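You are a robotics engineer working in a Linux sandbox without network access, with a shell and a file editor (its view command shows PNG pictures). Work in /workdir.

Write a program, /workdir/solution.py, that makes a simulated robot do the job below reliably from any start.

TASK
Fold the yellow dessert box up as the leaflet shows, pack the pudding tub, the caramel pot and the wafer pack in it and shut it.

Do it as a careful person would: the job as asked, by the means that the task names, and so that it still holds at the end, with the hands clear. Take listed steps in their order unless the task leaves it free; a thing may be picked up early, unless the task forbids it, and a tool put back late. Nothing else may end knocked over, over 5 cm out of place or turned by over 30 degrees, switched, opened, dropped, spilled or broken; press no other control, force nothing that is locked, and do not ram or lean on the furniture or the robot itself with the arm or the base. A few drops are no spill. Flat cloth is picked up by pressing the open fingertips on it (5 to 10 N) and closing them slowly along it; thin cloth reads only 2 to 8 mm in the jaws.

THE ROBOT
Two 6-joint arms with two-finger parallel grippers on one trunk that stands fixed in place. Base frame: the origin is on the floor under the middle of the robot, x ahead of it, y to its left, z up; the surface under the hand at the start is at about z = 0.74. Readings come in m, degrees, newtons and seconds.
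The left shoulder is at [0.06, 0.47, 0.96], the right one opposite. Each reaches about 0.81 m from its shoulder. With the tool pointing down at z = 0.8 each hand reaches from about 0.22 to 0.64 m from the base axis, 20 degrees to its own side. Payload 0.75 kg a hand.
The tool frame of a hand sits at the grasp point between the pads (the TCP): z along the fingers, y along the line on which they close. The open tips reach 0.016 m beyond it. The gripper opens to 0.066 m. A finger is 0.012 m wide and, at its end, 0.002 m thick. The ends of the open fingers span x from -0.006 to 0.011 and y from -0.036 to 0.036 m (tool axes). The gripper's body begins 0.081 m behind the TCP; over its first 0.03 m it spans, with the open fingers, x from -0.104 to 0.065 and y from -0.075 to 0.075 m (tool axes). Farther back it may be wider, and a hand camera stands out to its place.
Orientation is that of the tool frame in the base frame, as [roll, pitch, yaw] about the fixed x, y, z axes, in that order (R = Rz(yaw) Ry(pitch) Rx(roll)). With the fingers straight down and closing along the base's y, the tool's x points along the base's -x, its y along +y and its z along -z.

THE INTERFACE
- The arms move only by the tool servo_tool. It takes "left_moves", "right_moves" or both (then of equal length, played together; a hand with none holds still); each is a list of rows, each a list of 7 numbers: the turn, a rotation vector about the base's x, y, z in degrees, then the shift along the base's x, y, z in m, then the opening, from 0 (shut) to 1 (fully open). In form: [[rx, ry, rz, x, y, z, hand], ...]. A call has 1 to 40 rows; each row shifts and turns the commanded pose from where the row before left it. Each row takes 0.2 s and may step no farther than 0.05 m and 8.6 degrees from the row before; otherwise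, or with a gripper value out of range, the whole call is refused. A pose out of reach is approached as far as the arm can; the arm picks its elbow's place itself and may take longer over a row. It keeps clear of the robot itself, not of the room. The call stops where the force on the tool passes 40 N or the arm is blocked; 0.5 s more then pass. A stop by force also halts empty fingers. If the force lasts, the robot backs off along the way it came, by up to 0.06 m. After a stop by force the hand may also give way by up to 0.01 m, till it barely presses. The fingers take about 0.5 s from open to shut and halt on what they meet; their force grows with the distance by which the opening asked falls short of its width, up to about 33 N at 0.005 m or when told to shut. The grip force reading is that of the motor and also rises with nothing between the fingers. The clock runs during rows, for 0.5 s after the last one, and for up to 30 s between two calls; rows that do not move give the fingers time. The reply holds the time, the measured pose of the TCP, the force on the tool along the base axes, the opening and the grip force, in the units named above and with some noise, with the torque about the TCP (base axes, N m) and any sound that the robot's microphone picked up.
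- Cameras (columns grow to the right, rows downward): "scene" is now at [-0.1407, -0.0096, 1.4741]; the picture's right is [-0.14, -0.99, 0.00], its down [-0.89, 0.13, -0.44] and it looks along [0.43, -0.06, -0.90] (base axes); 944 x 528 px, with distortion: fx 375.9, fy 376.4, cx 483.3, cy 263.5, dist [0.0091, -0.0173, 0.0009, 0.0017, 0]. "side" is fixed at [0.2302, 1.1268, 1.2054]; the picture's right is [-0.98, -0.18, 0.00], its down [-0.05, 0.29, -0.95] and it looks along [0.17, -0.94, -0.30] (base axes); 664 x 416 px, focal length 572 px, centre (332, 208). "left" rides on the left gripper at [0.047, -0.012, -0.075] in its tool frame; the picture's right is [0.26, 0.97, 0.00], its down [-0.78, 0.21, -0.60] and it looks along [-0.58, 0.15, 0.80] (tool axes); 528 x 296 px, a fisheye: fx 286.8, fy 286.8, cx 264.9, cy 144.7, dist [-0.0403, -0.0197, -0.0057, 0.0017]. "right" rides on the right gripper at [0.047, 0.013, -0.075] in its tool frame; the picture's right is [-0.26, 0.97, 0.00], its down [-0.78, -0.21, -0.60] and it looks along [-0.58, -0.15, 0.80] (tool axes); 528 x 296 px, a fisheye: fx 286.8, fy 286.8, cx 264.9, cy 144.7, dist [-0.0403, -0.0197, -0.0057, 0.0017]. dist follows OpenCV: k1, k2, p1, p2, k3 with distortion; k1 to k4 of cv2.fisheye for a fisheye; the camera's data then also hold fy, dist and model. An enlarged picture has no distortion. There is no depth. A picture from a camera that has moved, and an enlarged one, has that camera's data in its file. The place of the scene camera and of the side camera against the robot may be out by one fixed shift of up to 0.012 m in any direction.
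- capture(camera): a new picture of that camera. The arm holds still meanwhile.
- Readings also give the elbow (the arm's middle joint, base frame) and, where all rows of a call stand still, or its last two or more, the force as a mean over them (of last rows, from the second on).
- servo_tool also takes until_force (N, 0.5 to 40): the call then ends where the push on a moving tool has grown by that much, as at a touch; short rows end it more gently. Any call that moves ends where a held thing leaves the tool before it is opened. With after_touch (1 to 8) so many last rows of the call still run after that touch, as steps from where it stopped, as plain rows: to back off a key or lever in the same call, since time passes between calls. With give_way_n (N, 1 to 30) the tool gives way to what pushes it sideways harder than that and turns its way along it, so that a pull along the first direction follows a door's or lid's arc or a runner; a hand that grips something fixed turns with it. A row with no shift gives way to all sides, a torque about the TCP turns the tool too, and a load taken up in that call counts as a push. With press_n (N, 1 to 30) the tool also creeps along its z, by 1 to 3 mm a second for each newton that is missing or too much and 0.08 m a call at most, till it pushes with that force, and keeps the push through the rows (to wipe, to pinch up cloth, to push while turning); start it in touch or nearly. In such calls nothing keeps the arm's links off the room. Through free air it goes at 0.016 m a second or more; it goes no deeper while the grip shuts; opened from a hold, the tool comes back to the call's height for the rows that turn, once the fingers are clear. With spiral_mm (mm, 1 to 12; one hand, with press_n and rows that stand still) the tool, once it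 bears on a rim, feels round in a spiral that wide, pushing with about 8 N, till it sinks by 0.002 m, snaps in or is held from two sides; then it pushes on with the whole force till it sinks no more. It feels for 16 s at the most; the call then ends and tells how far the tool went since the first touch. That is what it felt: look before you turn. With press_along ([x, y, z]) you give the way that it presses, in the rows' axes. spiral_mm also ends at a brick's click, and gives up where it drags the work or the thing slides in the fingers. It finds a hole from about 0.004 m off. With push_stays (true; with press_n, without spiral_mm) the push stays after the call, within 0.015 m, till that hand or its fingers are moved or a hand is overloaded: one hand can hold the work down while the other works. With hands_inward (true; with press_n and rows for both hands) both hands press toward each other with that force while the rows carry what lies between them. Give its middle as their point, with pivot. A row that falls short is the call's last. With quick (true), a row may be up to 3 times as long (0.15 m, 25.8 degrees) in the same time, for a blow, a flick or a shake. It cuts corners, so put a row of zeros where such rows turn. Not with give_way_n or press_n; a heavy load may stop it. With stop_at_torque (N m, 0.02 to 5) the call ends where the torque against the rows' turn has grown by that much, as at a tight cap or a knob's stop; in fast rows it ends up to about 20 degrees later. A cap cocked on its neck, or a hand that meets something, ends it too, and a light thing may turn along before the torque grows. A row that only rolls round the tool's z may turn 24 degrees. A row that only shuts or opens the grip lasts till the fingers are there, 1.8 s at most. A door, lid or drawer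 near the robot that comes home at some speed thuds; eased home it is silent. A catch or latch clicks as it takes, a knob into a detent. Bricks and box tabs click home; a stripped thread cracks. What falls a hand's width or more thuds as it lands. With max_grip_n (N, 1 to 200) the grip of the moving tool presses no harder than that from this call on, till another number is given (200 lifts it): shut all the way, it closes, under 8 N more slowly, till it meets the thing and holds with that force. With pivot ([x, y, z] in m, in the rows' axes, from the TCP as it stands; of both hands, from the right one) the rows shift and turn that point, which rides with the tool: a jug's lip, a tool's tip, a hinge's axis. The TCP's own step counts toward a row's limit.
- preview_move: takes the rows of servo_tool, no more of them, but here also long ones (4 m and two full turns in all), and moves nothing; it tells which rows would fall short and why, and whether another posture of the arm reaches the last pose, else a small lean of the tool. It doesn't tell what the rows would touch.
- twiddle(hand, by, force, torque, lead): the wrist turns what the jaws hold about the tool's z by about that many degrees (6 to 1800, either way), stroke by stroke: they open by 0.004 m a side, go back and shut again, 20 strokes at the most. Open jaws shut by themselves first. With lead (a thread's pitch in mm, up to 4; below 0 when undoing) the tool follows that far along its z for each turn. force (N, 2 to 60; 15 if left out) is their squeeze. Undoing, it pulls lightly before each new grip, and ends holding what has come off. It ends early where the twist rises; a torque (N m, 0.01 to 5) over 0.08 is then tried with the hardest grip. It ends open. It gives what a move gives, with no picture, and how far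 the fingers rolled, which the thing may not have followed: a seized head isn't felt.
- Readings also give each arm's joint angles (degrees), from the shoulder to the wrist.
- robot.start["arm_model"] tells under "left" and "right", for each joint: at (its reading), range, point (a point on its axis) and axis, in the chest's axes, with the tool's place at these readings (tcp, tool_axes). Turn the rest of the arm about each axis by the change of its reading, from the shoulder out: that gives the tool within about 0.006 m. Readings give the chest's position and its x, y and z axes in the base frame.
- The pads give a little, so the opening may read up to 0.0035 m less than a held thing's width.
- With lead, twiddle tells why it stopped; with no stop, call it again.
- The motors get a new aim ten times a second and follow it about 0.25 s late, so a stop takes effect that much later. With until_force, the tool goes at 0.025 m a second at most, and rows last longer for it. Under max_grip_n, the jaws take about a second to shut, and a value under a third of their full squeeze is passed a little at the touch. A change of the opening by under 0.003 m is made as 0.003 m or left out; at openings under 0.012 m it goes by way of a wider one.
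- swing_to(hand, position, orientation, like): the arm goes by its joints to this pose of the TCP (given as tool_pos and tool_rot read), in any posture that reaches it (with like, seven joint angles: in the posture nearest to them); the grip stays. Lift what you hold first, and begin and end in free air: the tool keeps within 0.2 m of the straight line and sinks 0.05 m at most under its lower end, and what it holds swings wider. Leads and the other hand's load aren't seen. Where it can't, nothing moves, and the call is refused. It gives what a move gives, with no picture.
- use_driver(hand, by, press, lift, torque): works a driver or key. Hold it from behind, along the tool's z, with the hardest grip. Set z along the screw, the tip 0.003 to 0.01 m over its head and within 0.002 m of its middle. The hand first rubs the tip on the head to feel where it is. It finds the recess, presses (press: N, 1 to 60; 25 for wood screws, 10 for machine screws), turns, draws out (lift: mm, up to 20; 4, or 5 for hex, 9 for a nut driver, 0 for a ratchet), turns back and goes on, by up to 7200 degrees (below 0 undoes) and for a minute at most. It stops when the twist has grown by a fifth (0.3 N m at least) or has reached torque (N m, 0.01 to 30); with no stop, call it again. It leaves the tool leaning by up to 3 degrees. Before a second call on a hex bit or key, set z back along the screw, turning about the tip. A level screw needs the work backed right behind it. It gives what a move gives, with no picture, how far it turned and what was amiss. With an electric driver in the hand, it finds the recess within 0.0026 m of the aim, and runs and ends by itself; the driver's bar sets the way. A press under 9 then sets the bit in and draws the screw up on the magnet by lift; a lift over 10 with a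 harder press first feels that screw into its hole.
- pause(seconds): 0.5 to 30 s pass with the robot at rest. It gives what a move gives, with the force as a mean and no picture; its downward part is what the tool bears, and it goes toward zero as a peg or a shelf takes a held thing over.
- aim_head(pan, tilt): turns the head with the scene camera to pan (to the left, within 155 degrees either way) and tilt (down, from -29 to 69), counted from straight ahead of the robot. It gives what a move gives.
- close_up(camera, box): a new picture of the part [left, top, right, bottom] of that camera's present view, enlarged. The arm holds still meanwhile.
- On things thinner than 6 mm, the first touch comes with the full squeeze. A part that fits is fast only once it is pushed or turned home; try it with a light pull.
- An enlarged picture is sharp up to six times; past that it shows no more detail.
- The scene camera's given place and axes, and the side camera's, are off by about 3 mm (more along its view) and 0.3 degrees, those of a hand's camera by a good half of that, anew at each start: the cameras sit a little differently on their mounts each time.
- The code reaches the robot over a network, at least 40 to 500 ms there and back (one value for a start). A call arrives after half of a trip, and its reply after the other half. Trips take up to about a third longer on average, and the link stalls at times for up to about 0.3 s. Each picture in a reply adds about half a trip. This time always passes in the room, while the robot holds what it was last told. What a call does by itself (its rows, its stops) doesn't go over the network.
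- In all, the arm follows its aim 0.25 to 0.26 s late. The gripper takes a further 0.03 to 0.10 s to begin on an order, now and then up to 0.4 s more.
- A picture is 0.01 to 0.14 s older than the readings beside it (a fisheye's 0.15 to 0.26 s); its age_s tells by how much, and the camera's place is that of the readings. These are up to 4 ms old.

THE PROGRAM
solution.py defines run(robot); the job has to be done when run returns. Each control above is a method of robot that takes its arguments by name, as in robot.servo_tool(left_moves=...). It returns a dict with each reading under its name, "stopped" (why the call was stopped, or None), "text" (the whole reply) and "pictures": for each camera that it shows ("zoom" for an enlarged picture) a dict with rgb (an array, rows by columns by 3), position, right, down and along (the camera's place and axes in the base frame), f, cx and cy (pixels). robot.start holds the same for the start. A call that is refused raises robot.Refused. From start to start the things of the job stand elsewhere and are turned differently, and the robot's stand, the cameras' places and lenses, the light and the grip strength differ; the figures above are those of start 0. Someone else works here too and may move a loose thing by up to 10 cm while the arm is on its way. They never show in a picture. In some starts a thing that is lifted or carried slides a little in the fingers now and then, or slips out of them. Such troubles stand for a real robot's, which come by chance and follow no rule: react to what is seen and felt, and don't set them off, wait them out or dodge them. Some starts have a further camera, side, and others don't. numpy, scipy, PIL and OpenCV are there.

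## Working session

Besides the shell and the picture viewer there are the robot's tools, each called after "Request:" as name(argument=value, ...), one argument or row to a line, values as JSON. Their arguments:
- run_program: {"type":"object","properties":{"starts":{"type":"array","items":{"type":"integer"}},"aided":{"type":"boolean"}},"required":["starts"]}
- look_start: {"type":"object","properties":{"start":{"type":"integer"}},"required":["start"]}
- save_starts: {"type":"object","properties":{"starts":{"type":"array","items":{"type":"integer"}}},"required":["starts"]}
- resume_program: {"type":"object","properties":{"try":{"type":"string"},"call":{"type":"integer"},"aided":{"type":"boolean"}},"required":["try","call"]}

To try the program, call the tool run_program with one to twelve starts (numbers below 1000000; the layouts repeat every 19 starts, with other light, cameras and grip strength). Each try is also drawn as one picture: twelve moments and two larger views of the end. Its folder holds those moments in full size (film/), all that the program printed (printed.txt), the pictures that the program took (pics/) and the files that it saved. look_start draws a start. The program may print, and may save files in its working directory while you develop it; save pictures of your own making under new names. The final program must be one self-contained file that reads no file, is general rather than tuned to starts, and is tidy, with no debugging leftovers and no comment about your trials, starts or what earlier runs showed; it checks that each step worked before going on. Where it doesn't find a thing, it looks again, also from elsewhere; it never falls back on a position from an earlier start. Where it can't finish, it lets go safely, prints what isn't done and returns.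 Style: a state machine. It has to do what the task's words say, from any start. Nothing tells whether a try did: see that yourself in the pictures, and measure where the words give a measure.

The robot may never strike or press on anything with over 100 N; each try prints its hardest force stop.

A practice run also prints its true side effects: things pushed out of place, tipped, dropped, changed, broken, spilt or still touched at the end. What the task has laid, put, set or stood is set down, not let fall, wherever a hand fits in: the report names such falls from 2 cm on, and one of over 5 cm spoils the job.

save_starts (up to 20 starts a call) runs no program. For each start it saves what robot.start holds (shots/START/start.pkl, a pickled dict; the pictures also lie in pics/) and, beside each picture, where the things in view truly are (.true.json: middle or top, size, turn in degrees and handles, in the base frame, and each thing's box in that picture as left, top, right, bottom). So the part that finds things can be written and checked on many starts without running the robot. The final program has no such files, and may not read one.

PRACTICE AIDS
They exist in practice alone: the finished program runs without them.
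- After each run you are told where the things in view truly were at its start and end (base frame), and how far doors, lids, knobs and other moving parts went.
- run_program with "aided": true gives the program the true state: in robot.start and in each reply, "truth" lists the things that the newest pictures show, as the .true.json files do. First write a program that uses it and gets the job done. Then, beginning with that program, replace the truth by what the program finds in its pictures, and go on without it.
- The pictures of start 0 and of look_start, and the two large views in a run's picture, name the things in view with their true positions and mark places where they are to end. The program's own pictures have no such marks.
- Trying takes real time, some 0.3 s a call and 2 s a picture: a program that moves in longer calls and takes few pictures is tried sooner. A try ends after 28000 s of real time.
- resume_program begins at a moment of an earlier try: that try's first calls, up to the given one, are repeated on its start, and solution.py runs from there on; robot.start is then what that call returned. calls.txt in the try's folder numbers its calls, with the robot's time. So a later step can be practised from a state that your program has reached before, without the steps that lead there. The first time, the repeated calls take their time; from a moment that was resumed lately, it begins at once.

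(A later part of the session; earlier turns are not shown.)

```bash
cd /workdir/dev && cat vision.py eyes.py
```

```text
class View:
    """One picture with its lens and pose."""

    def __init__(self, picture):
        self.rgb = np.asarray(picture['rgb'], np.float32)
        self.p = np.array(picture['position'], float)
        self.R = Rot.from_matrix(np.array([picture['right'], picture['down'], picture['along']], float).T).as_matrix()
        self.f = np.array([picture['f'], picture.get('fy', picture['f'])], float)
        self.centre = np.array([picture['cx'], picture['cy']], float) - 0.5
        self.dist, self.fisheye = picture.get('dist'), picture.get('model') == 'fisheye'
        self.size = np.array(self.rgb.shape[1::-1])

    def moved(self, p, R):
        other = copy.copy(self)
        other.p, other.R = p, R
        return other

    def nudged(self, change):
        return self.moved(self.p + change[:3], exp_rot(change[3:]) @ self.R)

    def project(self, points):
        Q = (np.asarray(points) - self.p) @ self.R
        if self.fisheye:
            r = np.hypot(Q[..., :1], Q[..., 1:2]) + 1e-12
            t = np.minimum(np.arctan2(r, Q[..., 2:]), 1.3)
            xy = Q[..., :2] * t * np.polyval([*self.dist[::-1], 1], t * t) / r
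        else:
            xy = Q[..., :2] / np.maximum(Q[..., 2:], 1e-3)
            if self.dist is not None:
                k1, k2, p1, p2, k3 = self.dist
                s = np.minimum((xy * xy).sum(-1, keepdims=True), 2.5)
                xy = xy * (1 + s * (k1 + s * (k2 + s * k3)) + 2 * xy @ [[p2], [p1]]) + s * [p2, p1]
        return xy * self.f + self.centre

    def sees(self, pixels, margin=3):
        return ((pixels >= margin) & (pixels <= self.size - 1 - margin)).all(-1)

    def across(self, points, out, along):
        """The pixels of points on edges, and the directions in the picture that cross the edges outward."""
        pixels = self.project(points)
        normal = (self.project(points + 0.001 * along) - pixels)[:, ::-1] * [1, -1]
        normal *= np.sign(((self.project(points + 0.001 * out) - pixels) * normal).sum(1, keepdims=True))
        return pixels, normal / (np.linalg.norm(normal, axis=1, keepdims=True) + 1e-12)


def sample(image, pixels):
    """The values of an image between its pixels."""
    flat = np.float32(pixels).reshape(-1, 2)
    rows = np.resize(flat, (len(flat) // 1000 + 1, 1000, 2))
    values = cv2.remap(image, rows, None, cv2.INTER_LINEAR, borderMode=cv2.BORDER_REPLICATE)
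    return values.reshape(-1, *image.shape[2:])[:len(flat)].reshape(pixels.shape[:-1] + image.shape[2:])


def yellowness(rgb):
    return np.minimum(rgb[..., 0], 1.3 * rgb[..., 1]) - rgb[..., 2]


def is_card(rgb):
    return yellowness(rgb) > 0.45 * rgb[..., 0] + 6


def find_blank(view):
    """The flat blank that best fits the yellow in a picture, or None."""
    x, y, cell = np.arange(0.1, 0.85, 0.004), np.arange(-0.75, 0.65, 0.004), 0.004
    pixels = view.project(level_grid(x, y, BOARD_TOP))
    seen = np.float32(is_card(sample(view.rgb, pixels)) & view.sees(pixels))
    seen, span, best = np.pad(seen, 40), np.arange(-80, 81) * cell, (0, None)
    for yaw in range(-180, 180, 3):
        shape = np.float32(panel_at(level_grid(span, span, 0) @ turn(Z, yaw)) >= 0)
        fit = cv2.matchTemplate(seen, 2 * shape - cv2.dilate(shape, np.ones((9, 9))), cv2.TM_CCORR) / shape.sum()
        i, j = np.unravel_index(fit.argmax(), fit.shape)
        best = max(best, (fit[i, j], Box(x[0] + (i + 40) * cell, y[0] + (j + 40) * cell, yaw)), key=lambda b: b[0])
    return best[1] if best[0] > 0.7 else None


def outline_edges(view, points, out, reach):
    """Where the picture turns from card to something bright, near each point of an outline."""
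    pixels, normal = view.across(points, out, cross(Z, out))
    steps = np.arange(-reach - 3, reach + 3.1, 0.5)
    line = pixels[:, None] + steps[:, None] * normal[:, None]
    yellow, beyond = yellowness(sample(view.rgb, line)), sample(view.rgb, line + 4 * normal[:, None]).max(2)[:, 6:-6]
    inside, drop, slope = yellow[:, 2:-10], yellow[:, 2:-10] - yellow[:, 10:-2], yellow[:, 4:-8] - yellow[:, 8:-4]
    strength = slope * ((drop > 0.55 * inside) & (drop > 30) & (beyond > 0.6 * inside) & view.sees(line[:, 6:-6]))
    i, j = np.arange(len(points)), strength.argmax(1)
    good = (strength[i, j] > 0) & (j > 0) & (j < strength.shape[1] - 1)
    a, b, c = (slope[i, np.clip(j + k, 0, slope.shape[1] - 1)] for k in (-1, 0, 1))
    offset = steps[6 + j] + 0.25 * np.clip((a - c) / np.minimum(a - 2 * b + c, -1e-6), -1, 1)
    return good, (pixels + offset[:, None] * normal)[good], normal[good]


def sight(view, box, reaches):
    """The pose from which the flat blank looks as in a picture, and the weights of that pose's six parts; or None."""
    points, out = box.outline()
    change, scale = np.zeros(6), np.repeat([0.01, 0.06], 3)
    for reach in reaches:
        good, found, normal = outline_edges(view.nudged(change), points, out, reach)
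        if good.sum() < 50:
            return None
        fit = least_squares(lambda c: np.r_[((view.nudged(c).project(points[good]) - found) * normal).sum(1), c / scale * reach / 6],
                            change, loss='cauchy', f_scale=max(0.4, reach / 6), x_scale=scale, xtol=1e-4, ftol=1e-4)
        change = fit.x
    if np.sum(np.abs(fit.fun) < 0.8) < max(50, 0.6 * good.sum()):
        return None
    spread = 0.3 * np.linalg.inv(fit.jac.T @ fit.jac) + np.diag(np.repeat([0.0002, 0.0005], 3) ** 2)
    return view.nudged(change), np.linalg.cholesky(np.linalg.inv(spread)).T


class Calibration:
    """The errors of the scene camera and of both arms, as far as pictures of the flat blank have shown them."""

    HAND = np.r_[np.radians([1.2, 0.8, 0.8, 3, 2.5, 3]), 0.007, 0.007, 0.003, 0.007, 0.007, [0.0015] * 3, [0.0035] * 3]
    SPREAD = np.r_[0.03, 0.03, 0.1, [0.008] * 3, [0.005] * 3, HAND, HAND]
    PARTS = {'blank': np.arange(3), 'scene': np.arange(3, 9), 'left': np.arange(9, 26), 'right': np.arange(26, 43)}

    def __init__(self):
        self.mean, self.covariance = np.zeros(43), np.eye(43)

    def errors(self, part, x=None):
        return ((self.mean if x is None else x) * self.SPREAD)[self.PARTS[part]]

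    def refine(self, box, shots):
        """Take in pictures, each with the arm that took it or None, and tell where the blank lies."""
        origin = box.at(0, 0)

        def posed(arm, view, x):
            """The picture with its pose against the blank as first guessed."""
            view = view.moved(*arm.camera(view.joints, self.errors(arm.name, x))) if arm else view.nudged(self.errors('scene', x))
            shift = self.errors('blank', x)
            back = exp_rot(-shift[2] * Z)
            return view.moved(origin + back @ (view.p - origin - shift * [1, 1, 0]), back @ view.R)

        def misfit(arm, view, seen, weights, x):
            view = posed(arm, view, x)
            return weights @ np.r_[view.p - seen.p, log_rot(view.R @ seen.R.T)]

        x, known, steps = self.mean, np.linalg.inv(self.covariance), 0.01 * np.eye(43)
        for reaches in (40, 28, 18, 10, 5, 3, 3), (12, 6, 4, 3, 3):
            sights = [(arm, view, *found) for arm, view in shots if (found := sight(posed(arm, view, x), box, reaches))]
            for softness in 300, 30, 10, 5, 5:
                H, g, agreeing = known, known @ (x - self.mean), []
                for one in sights:
                    camera = one[0].name if one[0] else 'scene'
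                    e, J = misfit(*one, x), np.zeros((6, 43))
                    for i in *self.PARTS['blank'], *self.PARTS[camera]:
                        J[:, i] = (misfit(*one, x + steps[i]) - e) / 0.01
                    weight = 1 / (1 + e @ e / softness ** 2)
                    H, g = H + weight * J.T @ J, g + weight * J.T @ e
                    agreeing += [camera] * int(e @ e < 8 ** 2)
                x = x - np.linalg.solve(H, g)
        if 'scene' not in agreeing or min(agreeing.count('left'), agreeing.count('right')) < 4:
            raise Setback('the pictures of the blank do not agree')
        self.mean[3:], self.covariance[3:, 3:] = x[3:], np.linalg.inv(H)[3:, 3:]
        self.log = [round(float(np.linalg.norm(misfit(*one, x))), 1) for one in sights]  # DEV
        shift = self.errors('blank', x)
        return Box(box.x + shift[0], box.y + shift[1], box.yaw + np.degrees(shift[2]))


def viewpoints(arm, box, view, count=8):
    """Poses, unlike each other, from which a hand's camera sees much of the blank."""
    points, side, found = box.outline()[0], arm.side, []
    for yaw, (towards, lean), v in itertools.product(range(0, 360, 30), ((Z, 0), (side * Y, 22), (side * Y, 45), (-X, 25), (side * Y - X, 35)),
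                                                     (90, -10, -120)):
        R = leaning(turn(Z, yaw) @ Y, towards, lean)
        axes = R @ arm.mount[1]
        gaze = unit(axes[:, 2] - 0.2 * axes[:, 1])
        eye = box.at(0, v) - 0.25 * gaze
        p = eye - R @ arm.mount[0]
        wrist = p - 0.216 * R[:, 2]
        if p[2] < BOARD_TOP + 0.085 or min(p[0], wrist[0]) < 0.27 or max(p[0], wrist[0]) > box.x + 0.1:
            continue
        if arm.chain.slack(p, R) > 0.015 and view.sees(view.moved(eye, axes).project(points)).sum() > 110:
            q, miss = arm.chain.posture(p, R)
            if miss < 1e-4 and abs(q[3]) < 1.5 and 0.4 < q[4] < 2.1 and abs(q[5]) < 2.9:
                found.append((q, dict(p=p, R=R)))
    chosen = found[:1]
    while len(chosen) < min(count, len(found)):
        chosen.append(max(found, key=lambda f: min(np.linalg.norm((f[0] - c[0]) * [2, 2, 2, 2, 2, 0.7]) for c in chosen)))
    return [pose for _, pose in sorted(chosen, key=lambda c: c[0][5])]


def edge_field(view, blur):
    """The strength and the doubled direction of the picture's edges; strong and faint ones count nearly alike."""
    image = cv2.GaussianBlur(np.log(view.rgb + 20), (0, 0), 1.1)
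    gx, gy = (cv2.Sobel(image, cv2.CV_32F, *d, scale=1 / 8) for d in ((1, 0), (0, 1)))
    xx, xy, yy = (gx * gx).sum(2), (gx * gy).sum(2), (gy * gy).sum(2)
    strength = np.sqrt(xx + yy) + 1e-6
    field = np.dstack([xx - yy, 2 * xy]) / (strength * (strength + 0.012))[..., None]
    return cv2.GaussianBlur(field, (0, 0), blur)


def climb(score, x, steps):
    """Go on to the best of the neighbouring points for as long as one is better; score takes many points at once."""
    moves = np.array(list(itertools.product((0, -1, 1), repeat=len(x)))) * steps
    for _ in range(12):
        scores = score(x + moves)
        x = x + moves[scores.argmax()]
        if not scores.argmax():
            break
    return scores.max(), x


def ring(radius):
    a = np.arange(24) * np.pi / 12
    return radius * np.c_[np.cos(a), np.sin(a)]


def oblong(length, width, parts):
    corners = np.array([[1, 1], [-1, 1], [-1, -1], [1, -1]]) * [length / 2, width / 2]
    return np.vstack([np.linspace(a, b, round(parts * np.linalg.norm(b - a) / length), endpoint=False)
                      for a, b in zip(corners, np.roll(corners, -1, 0))])


class Solid:
    """A convex thing with a flat top, and points along its edges with the two faces that meet there."""

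    def __init__(self, outline, taper, height, coloured):
        self.outline, self.taper, self.height, self.coloured = outline, taper, height, coloured
        self.radius, self.width = np.linalg.norm(outline, axis=1).max(), np.ptp(outline[:, 1])
        self.round = self.width > 1.99 * self.radius
        up = np.tile(Z, (len(outline), 1))
        top, bottom = np.c_[outline, up[:, 2] * height / 2], np.c_[outline * taper, -up[:, 2] * height / 2]
        along = np.roll(top, -1, 0) - top
        side = np.cross(along, top - bottom)
        edges = [(top + along / 2, along, up, side), (bottom + taper * along / 2, along, -up, side)]
        edges += [(bottom + t * (top - bottom), top - bottom, side, np.roll(side, 1, 0)) for t in np.linspace(0.1, 0.9, 6)]
        self.places, self.along, *self.faces = map(np.vstack, zip(*edges))
        self.on_rim = np.arange(len(self.places)) < 2 * len(outline)

    def stance(self, lying):
        """How it is turned when it stands or lies, and how high its middle is then."""
        tip = np.arctan2(self.radius * (1 - self.taper), self.height)
        return (turn(Y, 90 - np.degrees(tip)), self.radius * (1 + self.taper) / 2 * np.cos(tip)) if lying else (np.eye(3), self.height / 2)

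    def surface(self, place):
        stance, lift = self.stance(place.lying)
        points = np.vstack([self.places * [k, k, 1] for k in (1, 0.7, 0.3)])
        return points @ (turn(Z, place.yaw) @ stance).T + place.foot + lift * Z

    def match(self, view, field, centres, turns):
        """How well the picture's edges bear out each of these poses, from 0 to 1."""
        eye = np.einsum('ni,nij->nj', view.p - centres, turns)
        a, b = (eye @ face.T > (face * self.places).sum(1) for face in self.faces)
        n, k = np.nonzero((a != b) | (a & self.on_rim))
        points, along = (np.einsum('nij,nj->ni', turns[n], v[k]) for v in (self.places, self.along))
        pixels = view.project(points + centres[n])
        dx, dy = (view.project(points + centres[n] + 0.05 * along) - pixels).T
        across = (sample(field, pixels) * np.c_[dy * dy - dx * dx, -2 * dx * dy]).sum(1) / (dx * dx + dy * dy + 1e-12)
        return np.bincount(n, across * view.sees(pixels), len(centres)) / np.bincount(n, None, len(centres))


def is_teal(rgb):
    return np.minimum(rgb[..., 1], 1.6 * rgb[..., 2]) > 1.2 * rgb[..., 0] + 4


def is_brown(rgb):
    return (rgb[..., 0] > 1.5 * rgb[..., 1] + 4) & (rgb[..., 0] > 1.8 * rgb[..., 2])


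def is_pale(rgb):
    return rgb.min(-1) > np.maximum(0.62 * rgb.max(-1), 65)


BOARD_HALF = np.array([0.165, 0.4])
BOARD = Solid(oblong(*2 * BOARD_HALF, 12), 1, BOARD_TOP - TABLE_TOP, is_pale)
GOODS = {'wafer pack': Solid(oblong(0.07, 0.04, 10), 1, 0.032, is_teal),
         'caramel pot': Solid(ring(0.02), 0.77, 0.033, is_brown),
         'pudding tub': Solid(ring(0.027), 0.82, 0.033, is_pale)}
Place = collections.namedtuple('Place', 'foot yaw lying score')


def find_solid(view, solid, xs, ys, yaws, floor, lying=False):
    """The place, among those of a grid and near them, where a thing fits a picture best; floor gives the height under a point."""
    stance, lift = solid.stance(lying)
    cell, yaw_step = xs[1] - xs[0], yaws[1] - yaws[0] if len(yaws) > 1 else 0

    def feet(poses):
        return np.c_[poses[:, :2], floor(poses[:, :2])]

    def score(field):
        return lambda poses: solid.match(view, field, feet(poses) + lift * Z, Rot.from_rotvec(poses[:, 2:] * Z, degrees=True).as_matrix() @ stance)

    grid = level_grid(xs, ys, 0).reshape(-1, 3)
    centres = feet(grid) + lift * Z
    pixels, scale = view.project(centres), view.f[0] / np.linalg.norm(centres.mean(0) - view.p)
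    coloured = cv2.GaussianBlur(np.float32(solid.coloured(view.rgb)), (0, 0), 0.007 * scale)
    grid = grid[view.sees(pixels) & ((sample(coloured, pixels) > 0.3) | (solid is BOARD))]
    if not len(grid):
        return Place(None, 0, lying, 0)
    coarse, middling, fine = (score(edge_field(view, blur)) for blur in (0.5 * cell * scale, 0.25 * cell * scale, 0.7))
    poses = np.vstack([grid + yaw * Z for yaw in yaws])
    scores, found = np.concatenate([coarse(part) for part in np.array_split(poses, len(poses) // 3000 + 1)]), []
    for _ in range(6):
        x = poses[scores.argmax()]
        scores[np.abs(poses - x)[:, :2].max(1) < 1.5 * cell] = -1
        for stage, part in (middling, 0.5), (fine, 0.25), (fine, 0.1):
            best, x = climb(stage, x, part * np.array([cell, cell, yaw_step]))
        found.append(Place(feet(x[None])[0], x[2], lying, best))
    return max(found, key=lambda place: place.score)


class Likeness:
    """How well a shape of the box explains the yellow faces and the dark cut edges in a picture."""

    def __init__(self, view):
        self.view, self.scale = view, view.f[0] / np.linalg.norm(view.p - [0.42, -0.1, BOARD_TOP]) / 1000
        rgb = cv2.GaussianBlur(view.rgb, (0, 0), 0.6)
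        card = np.clip((yellowness(rgb) / (rgb[..., 0] + 12) - 0.38) / 0.2, -1, 1)
        self.card = cv2.resize(card * np.clip((rgb[..., 0] - 35) / 40, 0, 1), None, fx=0.5, fy=0.5, interpolation=cv2.INTER_AREA)
        around = cv2.morphologyEx(rgb[..., 0], cv2.MORPH_CLOSE, np.ones((int(2.5 * self.scale) * 2 + 1,) * 2))
        dark = np.maximum((around - rgb[..., 0]) / (around + 40) - 0.06, 0)
        self.dark = {blur: cv2.GaussianBlur(dark, (0, 0), blur * self.scale) * blur for blur in (1.2, 2.5)}

    def cover(self, places):
        mask = np.zeros(self.card.shape, np.uint8)
        faces = [outline @ R.T + t + 0.0015 * R[:, 2] * np.sign((self.view.p - t) @ R[:, 2]) for outline, (R, t) in zip(OUTLINES, places)]
        pixels = np.int32((self.view.project(np.vstack(faces)) - 0.5) * 8 + 0.5)
        for corners in np.split(pixels, np.cumsum([len(face) for face in faces])[:-1]):
            cv2.fillPoly(mask, [corners], 1, shift=4)
        return mask

    def score(self, box, blur):
        """The area in square mm that speaks for this shape."""
        places = box.places()
        R, t = map(np.array, zip(*places))
        points = np.einsum('nij,nj->ni', R[EDGE_PANEL], EDGE_PLACE) + t[EDGE_PANEL]
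        facing = np.einsum('nij,nj->ni', R[EDGE_PANEL], EDGE_OUT) @ unit(self.view.p - box.at(0, -60))
        points, facing = points[facing > 0.1], facing[facing > 0.1]
        local, eye = (points - t[:, None]) @ R, (self.view.p - t[:, None]) @ R
        share = local[..., 2:] / (local[..., 2:] - eye[..., 2:] + 1e-9)
        behind = (local[..., 2] * np.sign(eye[..., 2]) < -0.001) & (panel_at(local + share * (eye - local)) == np.arange(len(R))[:, None])
        dark = sample(self.dark[blur], self.view.project(points))
        return (self.card * self.cover(places)).sum() * 4 / self.scale ** 2 + 60 * (dark * np.minimum(facing, 0.5) * 2) @ ~behind.any(0)

    def misfit(self, box):
        """The share of the yellow near the box that lies outside this shape, and of the shape that is not yellow."""
        cover = self.cover(box.places())
        near = cv2.dilate(cover, np.ones((int(15 * self.scale),) * 2))
        return np.array([((self.card > 0.5) & (near > cover)).sum(), ((self.card < -0.5) & (cover > 0)).sum()]) / max(cover.sum(), 1)


def fit_box(view, box, creases):
    """The place of the box, and the bends of these creases, that best explain a picture; and the misfit."""
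    likeness, guess = Likeness(view), np.array([1000 * box.x, 1000 * box.y, 2 * box.yaw, *(box.bends[c] / 1.5 for c in creases)])
    single = np.eye(len(guess))
    moves = list(single) + [(single[3 + creases.index(PANELS[c][0])] - k * single[3 + i]) for i, c in enumerate(creases)
                            if PANELS[c][0] in creases and c in ('rim', 'inner', 'lid', 'flap') for k in (1, 2)]

    def shape(x):
        return Box(x[0] / 1000, x[1] / 1000, x[2] / 2, {**box.bends, **dict(zip(creases, 1.5 * x[3:]))})

    def value(x, blur):
        return likeness.score(shape(x), blur) - np.abs(x - guess).sum() - 100 * np.maximum(-x[3:], 0).sum()

    x = guess
    for step, blur in (8, 2.5), (3, 2.5), (0, 2.5), (3, 2.5), (1.5, 1.2), (0.7, 1.2), (0.35, 1.2):
        best = value(x, blur)
        for i in range(3, len(x)) if not step else ():
            best, x = max([(best, x)] + [(value(y, blur), y) for y in x + (np.arange(0, 90, 3.0) - x[i])[:, None] * single[i]], key=lambda f: f[0])
        for _ in range(8 if step else 0):
            before = best
            for move in moves:
                for sign in 1, -1:
                    while (tried := value(x + sign * step * move, blur)) > best:
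                        best, x = tried, x + sign * step * move
            if best < before + 2:
                break
    return shape(x), likeness.misfit(shape(x))


class Eyes(Rig):
    """The robot with what it knows of the things in front of it."""

    def __init__(self, robot):
        super().__init__(robot)
        self.calibration, self.scene = Calibration(), None
        self.box, self.board, self.table_end, self.goods = None, None, None, {}
        self.loose = []

    def picture(self, camera):
        return View(self.call('capture', camera=camera)['pictures'][camera])

    def hand_picture(self, arm):
        view = self.picture(arm.name)
        view.joints = self.joints(arm) - arm.offset
        return view.moved(*arm.camera(view.joints, arm.errors))

    def close_up(self, points, corrected=True):
        """An enlarged picture from the scene camera that shows all these points."""
        error = self.calibration.errors('scene')
        pixels = self.scene.nudged(error).project(points)
        part = np.r_[np.maximum(pixels.min(0) - 8, 0), np.minimum(pixels.max(0) + 8, self.scene.size)]
        view = View(self.call('close_up', camera='scene', box=part.tolist())['pictures']['zoom'])
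        return view.nudged(error) if corrected else view

    def search_blank(self):
        for pan, tilt in (0, 54), (-25, 50), (25, 50), (0, 40):
            self.call('aim_head', pan=pan, tilt=tilt)
            self.scene = self.picture('scene')
            self.box = find_blank(self.scene)
            if self.box:
                return
        raise Setback('the flat box is nowhere to be seen')

    def calibrate(self):
        """Let all three cameras look at the flat blank, and learn from it where they and the hands truly are."""
        shots = [(None, self.close_up(self.box.corners(), corrected=False))]
        for arm in self.left, self.right:
            for pose in viewpoints(arm, self.box, View(self.robot.start['pictures'][arm.name])):
                self.go(arm, pose, wait=6)
                shots.append((arm, self.hand_picture(arm)))
            park(self, arm)
        self.box = self.calibration.refine(self.box, shots)
        for arm in self.left, self.right:
            arm.correct(self.calibration.errors(arm.name))

    def look_at_board(self):
        """Find the board, and how far beyond its left end the table goes."""
        self.scene = self.picture('scene')
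        view = self.scene.nudged(self.calibration.errors('scene'))
        xs, ys = self.box.x + np.arange(-0.12, 0.12, 0.008), self.box.y + np.arange(-0.3, 0.2, 0.008)
        board = find_solid(view, BOARD, xs, ys, np.arange(-8, 9, 2), lambda xy: np.full(len(xy), TABLE_TOP))
        if board.score < 0.5:
            raise Setback('the board is not to be seen')
        self.board, beyond = board, BOARD_HALF[1] + np.arange(0.025, 0.3, 0.004)
        points = level_grid(np.arange(-0.15, 0.15, 0.005), beyond, 0) @ turn(Z, board.yaw).T + board.foot
        edge = np.median(np.linalg.norm(sample(edge_field(view, 1.5), view.project(points)), axis=-1), axis=0) > 0.3
        self.table_end = beyond[edge.argmax() if edge.any() else -1]

    def on_board(self, xy):
        """A place along the board's own axes."""
        return (xy[..., :2] - self.board.foot[:2]) @ turn(Z, self.board.yaw)[:2, :2]

    def floor(self, xy, margin=0):
        return np.where((np.abs(self.on_board(xy)) < BOARD_HALF + margin).all(-1), BOARD_TOP, TABLE_TOP)

    def look_at_box(self):
        """Measure where the box is and how far its loose creases are bent."""
        for margin in 0.01, 0.04, 0.1:
            corners = self.box.corners()
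            view = self.close_up(np.vstack([corners + margin * d for d in (X, -X, Y, -Y)]))
            self.box, misfit = fit_box(view, self.box, self.loose)
            if misfit[0] < 0.03 and view.sees(view.project(self.box.corners())).all():
                return
        raise Setback('the box does not look as it should')

    def find(self, view, name, xs, ys, floor, lying=False):
        solid = GOODS[name]
        yaws = np.arange(0, 360, 30) if lying else [0] if solid.round else np.arange(0, 180, 15)
        return find_solid(view, solid, xs, ys, yaws, floor, lying)

    def find_again(self, view, name, reach=0.016):
        """A thing near the place where it was seen last, or None."""
        last, span = self.goods[name], np.arange(-reach, reach + 0.001, 0.004)
        place = self.find(view, name, last.foot[0] + span, last.foot[1] + span, lambda xy: np.full(len(xy), last.foot[2]), last.lying)
        return place if place.score > min(0.6, 0.85 * last.score) else None

    def find_anywhere(self, view, name, xs, ys):
        """A thing in the tray or around it, standing or lying, or None."""
        areas = [(xs, ys, self.floor, 0.6)]
        if self.box.bends['rim'] > 45:
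            inside = self.box.x + np.arange(-0.072, 0.073, 0.004), self.box.y + np.arange(-0.048, 0.045, 0.004)
            areas.insert(0, (*inside, lambda xy: np.full(len(xy), BOARD_TOP + 0.003), 0.42))
        for xs, ys, floor, needed in areas:
            place = self.find(view, name, xs, ys, floor)
            if GOODS[name].round and place.score < 0.68:
                place = max(place, self.find(view, name, xs, ys, floor, lying=True), key=lambda p: p.score - 0.08 * p.lying)
            if place.score > needed:
                return place
        return None

    def look_at_goods(self):
        """Find the three things, with the left hand's camera if the scene camera doesn't show one."""
        x, y, _ = self.board.foot
        xs, ys = np.arange(x - 0.22, x + 0.22, 0.004), np.arange(self.box.y - 0.07, y + self.table_end, 0.004)
        view = self.close_up(np.vstack([level_grid(xs[[0, -1]], ys[[0, -1]], z).reshape(-1, 3) for z in (TABLE_TOP, BOARD_TOP + 0.04)]))
        found = {name: name in self.goods and self.find_again(view, name) or self.find_anywhere(view, name, xs, ys) for name in GOODS}
        for y in np.linspace(max(ys[0], 0), ys[-1], 3):
            if all(found.values()):
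                break
            self.go(self.left, dict(p=np.array([0.38, y + 0.08, 0.98]), R=leaning(-X, Y, 15)), wait=6)
            view = self.hand_picture(self.left)
            found = {name: place or self.find_anywhere(view, name, xs, ys) for name, place in found.items()}
        park(self, self.left)
        self.goods = {name: place for name, place in found.items() if place}
```

```bash
cd /workdir/dev && cat act.py
```

```text
def park(rig, *arms):
    """Take hands that touch nothing out of the way and out of the picture."""
    height = rig.box.corners()[:, 2].max() - BOARD_TOP + 0.05 if rig.box else 0.15
    ways = {}
    for arm in arms:
        if not arm.parked:
            arm.trim = np.zeros(6)
            rest = dict(p=np.array([0.32, 0.45 * arm.side, 0.95]), R=leaning(-arm.side * X))
            ways[arm] = rig.travel(arm, rest, max(height, 0.1))
    if ways:
        rig.together(ways, quick=True, max_grip_n=200)
    for arm in ways:
        if arm.adrift:
            rig.regain(arm)
        arm.parked = True


def let_go(rig, *arms):
    """Ease off, open what is shut, and draw back along the fingers."""
    ways = {arm: [dict(force=0 * Z, rows=2), dict(gap=max(arm.gap, 0.03), rows=1 if arm.gap > 0.03 else 4), dict(p=arm.p - 0.045 * arm.R[:, 2])]
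            for arm in arms if not arm.parked}
    if ways:
        rig.together(ways)


def reaching(arm, place, leant):
    """Tool axes with as little more lean as it takes to reach a place."""
    for more in range(0, 16, 2):
        if arm.chain.slack(**at(place, leant(more))) > 0.02:
            break
    return leant(more)


def hold(rig, arm, u, v, lean, towards=None, closing=None, force=20, gap=0.0, height=3):
    """Press on the box from above with both fingertips."""
    box = rig.box
    place = box.at(u, v, height)
    towards = box.along(*towards) if towards else unit((arm.chain.points[0] - place) * [1, 1, 0])
    R = reaching(arm, place, lambda more: leaning(box.along(*(closing or (-arm.side, 0))), towards, lean + more))
    rig.go(arm, at(place + 0.015 * Z, R, gap=gap))
    rig.settle(arm, within=0.003)
    rig.move(arm, at(place, R, step=0.008), dict(force=-force * Z))


def drag(rig, arm, goal, v, lean):
    """Slide the box over the board under two fingertips."""
    hold(rig, arm, 0, v, lean, towards=(0, arm.side), force=6, gap=0.06)
    T = turn(Z, goal.yaw - rig.box.yaw)
    p = goal.at(0, 0) + T @ (arm.p - rig.box.at(0, 0))
    rig.move(arm, dict(force=2 * unit(p - arm.p) - 6 * Z), dict(p=p, R=T @ arm.R, step=0.011), wait=2)
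    rig.box = goal


class Hook:
    """The outer finger of an open hand, as a hook under a cut edge that turns about a crease."""

    def __init__(self, rig, arm, crease, edge, tilt=12, lean=10):
        self.rig, self.arm, self.edge = rig, arm, edge
        point, axis = rig.box.on('base', *PANELS[crease][1]), unit(rig.box.along(*HINGES[crease][1]))
        self.pivot = point + axis * ((edge - point) @ axis)
        spoke = edge - self.pivot
        self.out, self.length = unit(spoke * [1, 1, 0]), np.linalg.norm(spoke)
        self.start = np.degrees(np.arcsin(spoke[2] / self.length))
        across = axis * np.sign(axis @ (arm.chain.points[0] - edge))
        tilt = min(tilt, np.interp(edge[0], [0.245, 0.275, 0.3], [2, 15, 35]))
        R = reaching(arm, edge - 0.025 * self.out,
                     lambda more: turn(np.cross(Z, self.out), tilt - more / 3) @ leaning(np.cross(Z, across), across, lean + more))
        roll = max(abs(arm.chain.posture(self.pivot + self.length * unit(self.out + k * Z), R)[0][5]) for k in (0, 1, 2, 9))
        self.R = R @ turn(Z, 180) if roll > np.radians(170) else R
        self.corner = tip(np.sign(self.R[:, 1] @ self.out)) - 0.004 * np.sign(self.R[2, 0]) * min(lean / 10, 1) * X
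        self.depth, self.push, self.arc = 0, 0, []

    def at(self, point, share=1, **more):
        """The waypoint with a point on the pad, a share of the hook's depth up from the tip."""
        return at(point, self.R, self.corner - share * self.depth * Z, **more)

    def catch(self, push, lowest, depth=0.012):
        """Come down outside the edge, no lower than lowest over the board, and bear on it."""
        self.depth, self.push = min(depth, self.edge[2] - BOARD_TOP - lowest), push
        self.rig.go(self.arm, self.at(self.edge + 0.012 * (self.out - self.R[:, 2]), 0, gap=FULL_GAP))
        self.rig.settle(self.arm, within=0.0015)
        self.rig.move(self.arm, self.at(self.edge + 0.01 * self.out, step=0.008, force=-2 * Z),
                      self.at(self.edge, force=-Z - push * self.out, rows=3), dict(rows=1))

    def swing(self, top, pace, moment=0.1, press=0):
        """Take the edge up to an angle; toward the upright the finger goes over to the outer face."""
        for angle in np.linspace(self.start, top, int((top - self.start) / pace) + 2)[1:]:
            c, s, over = np.cos(np.radians(angle)), np.sin(np.radians(angle)), np.interp(angle, [60, 90], [0, 1])
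            radial, normal, r = c * self.out + s * Z, c * Z - s * self.out, self.length - 0.012 * over
            force = moment / r * min((angle - self.start) / 15, 1) * normal - np.interp(angle, [30, 60], [self.push, 0]) * radial
            self.arc.append(self.at(self.pivot + r * radial - 0.0015 * over * normal, 1 - over, force=force, rows=1))
        self.rig.move(self.arm, *self.arc, *[dict(force=press * normal)] * (press > 0), wait=2)
        if press:
            self.rig.move(self.arm, dict(force=normal), *self.arc[-2:-7:-1])

    def leave(self, rise):
        p = self.arm.p
        self.rig.move(self.arm, dict(p=p + 0.012 * self.out + rise * Z, force=0 * Z, rows=3), dict(p=p + 0.03 * self.out + 0.045 * Z))


def prime_side(rig, s, top):
    """Pin one side down and lift the whole blank by the opposite, overhanging one: the pinned side keeps a slant."""
    if s == FAR:
        hold(rig, rig.right, 118, -133, 0, closing=(0, 1), gap=0.064)
        hook = Hook(rig, rig.left, ('side', s), rig.box.on(('side', -s), -139.7, 30), lean=12)
    else:
        hold(rig, rig.left, -118, 45, 10, towards=(0, 1), closing=(0, 1), gap=0.064)
        hook = Hook(rig, rig.right, ('side', s), rig.box.on(('side', -s), 139.7, -45), lean=25)
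    hook.catch(1.7, -0.012)
    hook.swing(top, 4, moment=0.25)
    rig.move(hook.arm, *hook.arc[-2::-1], hook.at(hook.edge, force=0 * Z))
    hook.leave(0)
    rig.box.bends['side', s] = 9


def fold_side(rig, s, press):
    """Fold a side far over, so that it springs back to about upright."""
    edge = rig.box.on(('side', s), s * 139.7, -38)
    hook = Hook(rig, rig.right, ('side', s), edge, lean=10 if s == NEAR else 20)
    hook.catch(1.7, 0 if rig.floor(edge, 0.002) == BOARD_TOP else -0.008)
    hook.swing(150, 8, press=press)
    hook.leave(0.03)
    rig.box.bends['side', s] = 80


def fold_ear(rig, arm, ear, lean, squeeze):
    """Sweep an ear round with the outer finger, held low, and squeeze it toward its side."""
    box, s, out = rig.box, ear[1], PANELS[ear][2][1]
    R = leaning(box.along(-out, 0), box.along(0, out), lean)
    outer = np.sign(R[:, 1] @ box.along(s, 0))

    def finger(u, v, gap, fu=0, fv=0, height=10, **more):
        return at(box.at(s * u, out * v, height), R, tip(outer, gap / 1000), gap=gap / 1000, force=box.along(s * fu, out * fv), **more)

    v = 104 if out > 0 else 101
    way = [(138, v, 66), (94, v, 50, -1), (76, v - 3, 44, -1.2)] if box.bends[ear] < 55 else [(62, 104, 44)]
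    rig.go(arm, finger(*way[0], height=60))
    rig.settle(arm, within=0.003)
    rig.move(arm, *[finger(*point) for point in way], finger(62, 90, 44, -0.8, -0.8), finger(54, 70, 44, 0, -1), step=0.01)
    way = (55, 48, 36, 0.5, -1), (60, 40, 27, 0.8, -0.8), (66, 34, 18, 1, -0.7), (73, 31, 10, 1.5, -0.5)
    rig.move(arm, *[finger(*point) for point in way[:squeeze]], step=0.008, wait=2)
    rig.move(arm, finger(54, 40, 10, height=25, rows=3), finger(52, 50, 10, height=80, rows=3))
    box.bends[ear] = 68 + 5 * squeeze


def grip_side(rig, arm, s, lean=23):
    """Take a side by its faces, which stands it upright."""
    box, v = rig.box, 22 * arm.side
    R = leaning(box.along(-arm.side, 0), box.along(0, arm.side), lean)
    rig.go(arm, at(box.at(s * 97, v + 3 * arm.side, 65), R, gap=0.05))
    rig.move(arm, at(box.at(s * 95, v, 20), R, step=0.015), at(box.at(s * 91.5, v, 20), R, gap=0, rows=4), wait=2)
    box.bends['side', s] = 90


def raise_front(rig):
    """Tilt the blank by its near side, hook the front edge, and swing the front wall up."""
    box, holder = rig.box, rig.right
    grip_side(rig, holder, NEAR)
    held = holder.p
    rig.move(holder, dict(p=held + box.along(0.003, 0, 0.04), step=0.008, force=box.along(0, 0.7)))
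    hook = Hook(rig, rig.left, 'front', box.on('inner', 0, 168) + 0.0192 * Z, tilt=20, lean=0)
    hook.catch(1.9, 0.002)
    rig.move(holder, dict(p=held, step=0.008, force=box.along(0, 1.5)), dict(force=box.along(0, 1, -15)))
    hook.swing(100, 6)
    hook.leave(0.03)
    box.bends['front'] = 50


def roll_front(rig):
    """Stand the front wall up, roll the inner wall over the ears and pinch it against them."""
    box, arm = rig.box, rig.left
    grip_side(rig, rig.right, NEAR)
    rig.move(rig.right, dict(force=box.along(0, 1, -15)))

    def finger(v, height, gap, fv=0, fz=0, lean=0, up=0, **more):
        R = leaning(box.along(0, 1), box.along(0, 1), lean)
        local = tip(-1, gap / 1000) - np.array([0, 0.4 * up + 2 * (up > 0), up]) / 1000
        return at(box.at(12, v, height), R, local, gap=gap / 1000, force=box.along(0, fv, fz), **more)

    _, v, height = box.measure(box.on('inner', 12, 168))
    rig.go(arm, finger(v + 15, height, 0, lean=28, up=12), height=0.13)
    way = []
    for angle in np.linspace(np.degrees(np.arctan2(height, v - 66.6)), 90, 9):
        c, s, push = np.cos(np.radians(angle)), np.sin(np.radians(angle)), np.interp(angle, [30, 70], [1.5, 0])
        way.append(finger(66.6 + 101 * c + 1.5 * s, 101 * s, np.interp(angle, [45, 90], [0, 60]), -push * c - 0.5 * s, 0.5 * c - push * s,
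                          np.interp(angle, [50, 90], [28, 12]), 12, rows=1 if way else 3))
    rig.move(arm, *way)
    angles = np.radians([20, 35, 50, 65, 80, 95])
    way = [finger(62 - 40 * s + 3 * c, 50 + 40 * c + 3 * s, gap, -2.3 * c * c, -2.8 * s, 14, rows=2)
           for c, s, gap in zip(np.cos(angles), np.sin(angles), (66, 66, 66, 62, 56, 51))]
    rig.move(arm, *way[:3])
    rig.move(arm, *way[3:])
    rig.move(arm, finger(25, 36, 46, 0, -2.5, 13, rows=2), finger(31, 24, 39, 0, -2, 10, rows=2), finger(39, 19, 29, 0, -1, 6, rows=2),
             finger(39, 3.5, 30, 0, -8, rows=5), wait=2)
    rig.move(arm, finger(39, 5, 30, rows=2), finger(54, 5, 14, rows=4), finger(57, 15, 12, rows=3))
    rig.move(arm, dict(finger(58.5, 15, 9, rows=1), gap=0), wait=4, max_grip_n=10)
    rig.move(arm, dict(finger(58.5, 6, 9, 0, -20, rows=8), gap=0), wait=3)
    rig.move(arm, finger(48, 8, 30, rows=3), finger(48, 70, 30))
    box.bends.update({'front': 90, 'rim': 80, 'inner': 100, **{(part, s): 90 for part in ('side', 'front ear') for s in (NEAR, FAR)}})


def press_rim(rig, lean, force):
    """Press on the top of the front wall with both fingertips of the left hand."""
    box, arm = rig.box, rig.left
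    R = leaning(box.along(-1, 0), box.along(0, 1), lean)
    corner = tip() - 0.004 * np.sign(R[2, 0]) * X
    rig.go(arm, at(box.at(0, 62, 70), R, corner, gap=0.06))
    rig.settle(arm, within=0.0015)
    rig.move(arm, at(box.at(0, 62, 51), R, corner, step=0.008), dict(force=-force * Z), wait=2)


def raise_back(rig):
    """Tip the tray by its front wall, hook the end of the flap, and swing the back wall up."""
    box, holder = rig.box, rig.left
    R = leaning(box.along(0, 1), box.along(-1, 0), 20)
    grip = at(box.at(-15, 63.3, 22), R)
    rig.go(holder, at(box.at(-28, 63.3, 65), R, gap=0.04))
    rig.move(holder, dict(grip, step=0.015), dict(gap=0, rows=3), wait=2)
    edge, T = box.at(0, 68, 0), turn(box.along(-1, 0), 10)
    rig.move(holder, dict(p=edge + T @ (grip['p'] - edge), R=T @ R, rows=4))
    hook = Hook(rig, rig.right, 'back', box.on('flap', 15, -272) + 0.041 * Z, tilt=35, lean=0)
    hook.catch(0.8, 0.002, depth=0.024)
    rig.move(holder, dict(grip, rows=4), dict(force=-12 * Z))
    hook.swing(96, 4)
    rig.move(hook.arm, *[dict(point, force=point['force'] / 2) for point in hook.arc[:int(0.46 * len(hook.arc)):-1]])
    hook.leave(0.03)
    box.bends.update(back=33, lid=5)


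def wing_jaws(box, s, roll, out, v, gap, flip=1, slant=0, **more):
    """The waypoint with the fingers along a wing's crease, rolled round it and so far out from it."""
    c, n = np.cos(np.radians(roll)), np.sin(np.radians(roll))
    R = frame(box.along(s * c * slant, 1, n * slant, 'lid'), flip * box.along(-s * n, 0, c, 'lid'))
    return at(box.on('lid', s * (87.1 + out * c), v, out * n), R, gap=gap / 1000, **more)


def turn_wing(rig, s):
    """Turn a wing up by its faces; the lid is bent forward meanwhile, so that it stays steep."""
    box, arm, start = rig.box, rig.right, rig.box.bends['wing', s]
    rig.go(arm, wing_jaws(box, s, start, 24, -250, 60), height=0.2)
    rig.move(arm, dict(rows=2), wing_jaws(box, s, start, 23, -200, 60, step=0.015), dict(gap=0, rows=3), wait=2)
    shapes = [box.bent({'lid': lid}) for lid in np.linspace(box.bends['lid'], 44, 18)]
    rig.move(arm, *[wing_jaws(shape, s, roll, 23, -200, 0, rows=1) for shape, roll in zip(shapes, np.linspace(start, 112, 18))], wait=2)
    rig.move(arm, wing_jaws(shapes[-1], s, 95, 28, -200, 50, rows=4), wing_jaws(shapes[-1], s, 95, 40, -290, 50))
    box.bends.update({('wing', s): 55, 'lid': 20})


def pinch_wing(rig, s):
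    """Take wing and lid from outside, and pinch the fold flat."""
    box, arm = rig.box, rig.right

    def jaws(roll, *place, **more):
        return wing_jaws(box, s, roll, *place, -s, 0.34 * (180 - roll) / 60, **more)

    rig.go(arm, jaws(120, -18, -305, 66), height=0.2)
    rig.move(arm, dict(rows=2), jaws(120, -18, -260, 66), dict(rows=2), jaws(120, -14, -190, 66), step=0.012, wait=1)
    way = [jaws(180 - half, 33 * np.cos(np.radians(half)) - 12 + half / 9, -190, 66 * np.sin(np.radians(half)), rows=2)
           for half in np.linspace(60, 0, 11)]
    rig.move(arm, *way[:5], wait=1)
    rig.move(arm, *way[5:], wait=3)
    rig.move(arm, jaws(160, 18, -190, 28, rows=3), jaws(135, 5, -190, 66, rows=4), jaws(135, -5, -300, 66), step=0.02)
    box.bends['wing', s] = 92


def fold_flap(rig, top):
    """Take the flap by its faces and bend it a little beyond square, lowering the lid meanwhile."""
    box, arm = rig.box, rig.right

    creases = 'back', 'lid', 'flap'
    start, rest = [box.bends[crease] for crease in creases], (24, 16, 66)

    def jaws(bends, v, gap, **more):
        shape = box.bent(dict(zip(creases, bends)))
        R = frame(shape.along(0, 1, 0, 'flap'), shape.along(0, 0, 1, 'flap'))
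        return at(shape.on('flap', 0, v), R, gap=gap / 1000, **more)

    rig.go(arm, jaws(start, -300, 60), height=0.2)
    rig.move(arm, jaws(start, -252, 60, step=0.015), dict(gap=0, rows=3), wait=2)
    rig.move(arm, *[jaws(bends, -252, 0, rows=1) for bends in np.linspace(start, (16, 16, top), 27)[1:]], wait=2)
    rig.move(arm, dict(gap=0.04, rows=4), jaws(rest, -262, 60, rows=8), jaws(rest, -300, 60), step=0.015)
    box.bends.update(zip(creases, rest))


def straddle(box, lid, fv=0, fz=0, **more):
    """The waypoint with one fingertip behind the back wall and the other on the lid."""
    shape = box.bent({'back': 90, 'lid': lid})
    heel, crease, up = box.at(0, -68.3, 28), shape.on('lid', 0, -114.7, -1.5), shape.along(0, -1, 0, 'lid')
    k = (crease - heel) @ up
    toe = crease + up * (np.sqrt(k * k + FULL_GAP ** 2 - (crease - heel) @ (crease - heel)) - k)
    return at(heel, frame(np.cross(toe - heel, box.along(1, 0)), toe - heel), tip(-1), gap=FULL_GAP, force=box.along(0, fv, fz), **more)


def raise_lid(rig):
    """Push the lid up and half over, and end astride of its crease."""
    box, arm = rig.box, rig.right

    def finger(back, lid, v, w, lean, push=0, shift=(0, 0, 0), **more):
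        shape = box.bent({'back': back, 'lid': lid})
        R = leaning(box.along(0, 1), box.along(0, -1), lean)
        return at(shape.on('lid', 0, v, w) + box.along(*shift) / 1000, R, tip(1), gap=FULL_GAP, force=push * shape.along(0, 0, 1, 'lid'), **more)

    back, lid = box.bends['back'], box.bends['lid']
    rig.go(arm, finger(back, lid, -238, 0, 35, shift=(0, -55, 70)), height=0.18)
    way = [finger(back, lid, -238, 0, 35, shift=(0, -35, 10)), finger(back, lid, -238, 0, 35, shift=(0, -16, -12))]
    for t in np.linspace(0, 1, 9):
        shape = back + t * (90 - back), lid + t * (28 - lid)
        way.append(finger(*shape, -224 + 30 * t * t, -3 - 8 * max(np.cos(np.radians(sum(shape))), 0), 35 + 8 * t, t))
    rig.move(arm, *way, finger(90, 28, -160, -3, 48, 1), step=0.012)
    rig.move(arm, straddle(box, 48, 1.3, -1.4), step=0.006, wait=1)
    box.bends.update(back=90, lid=47)


def tuck_flap(rig):
    """Bend the flap under with both left fingertips, lower it behind the front wall and press the lid on."""
    box, arm, holder = rig.box, rig.left, rig.right
    lid, flap = box.bends['lid'], box.bends['flap']

    def fingers(lid, flap, w=-1.5, push=0, **more):
        shape = box.bent({'lid': lid, 'flap': flap})
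        place = shape.on('flap', 0, -264, w)
        force = push * unit(shape.on('lid', 0, -114.7) - place) - 0.15 * push * Z
        return at(place, leaning(box.along(-1, 0), box.along(0, 1), 32), tip() - 0.005 * X, gap=0.05, force=force, **more)

    rig.go(arm, fingers(lid, flap, -25))
    rig.settle(arm, holder, within=0.0015)
    rig.move(arm, fingers(lid, flap, step=0.008), wait=1)
    for lid, flap, push in (52, flap + 8, 1.5), (56, flap + 22, 2.5), (59, 98, 3), (63, 113, 3.3), (70, 113, 3.3), (75.5, 111, 3.2):
        rig.together({arm: [fingers(lid, flap, push=push, rows=4)], holder: [straddle(box, lid - 3, 0.95 * push, rows=4)]}, wait=1)
        rig.settle(arm, holder, within=0.002, tries=2)
    rig.move(holder, straddle(box, 76, 4, -4, rows=3))
    arm.trim, holder.trim = np.zeros(6), np.zeros(6)
    rig.together({arm: [dict(p=arm.p + box.along(0, 0.025, 0.004), force=0 * Z, rows=5)], holder: [straddle(box, 78, 0.5, -5, rows=5)]}, wait=1)
    rig.move(holder, straddle(box, 88, 0, -7, rows=5), wait=2)
    rig.move(arm, dict(p=arm.p + 0.03 * Z))
    box.bends.update(lid=90, flap=90)
```

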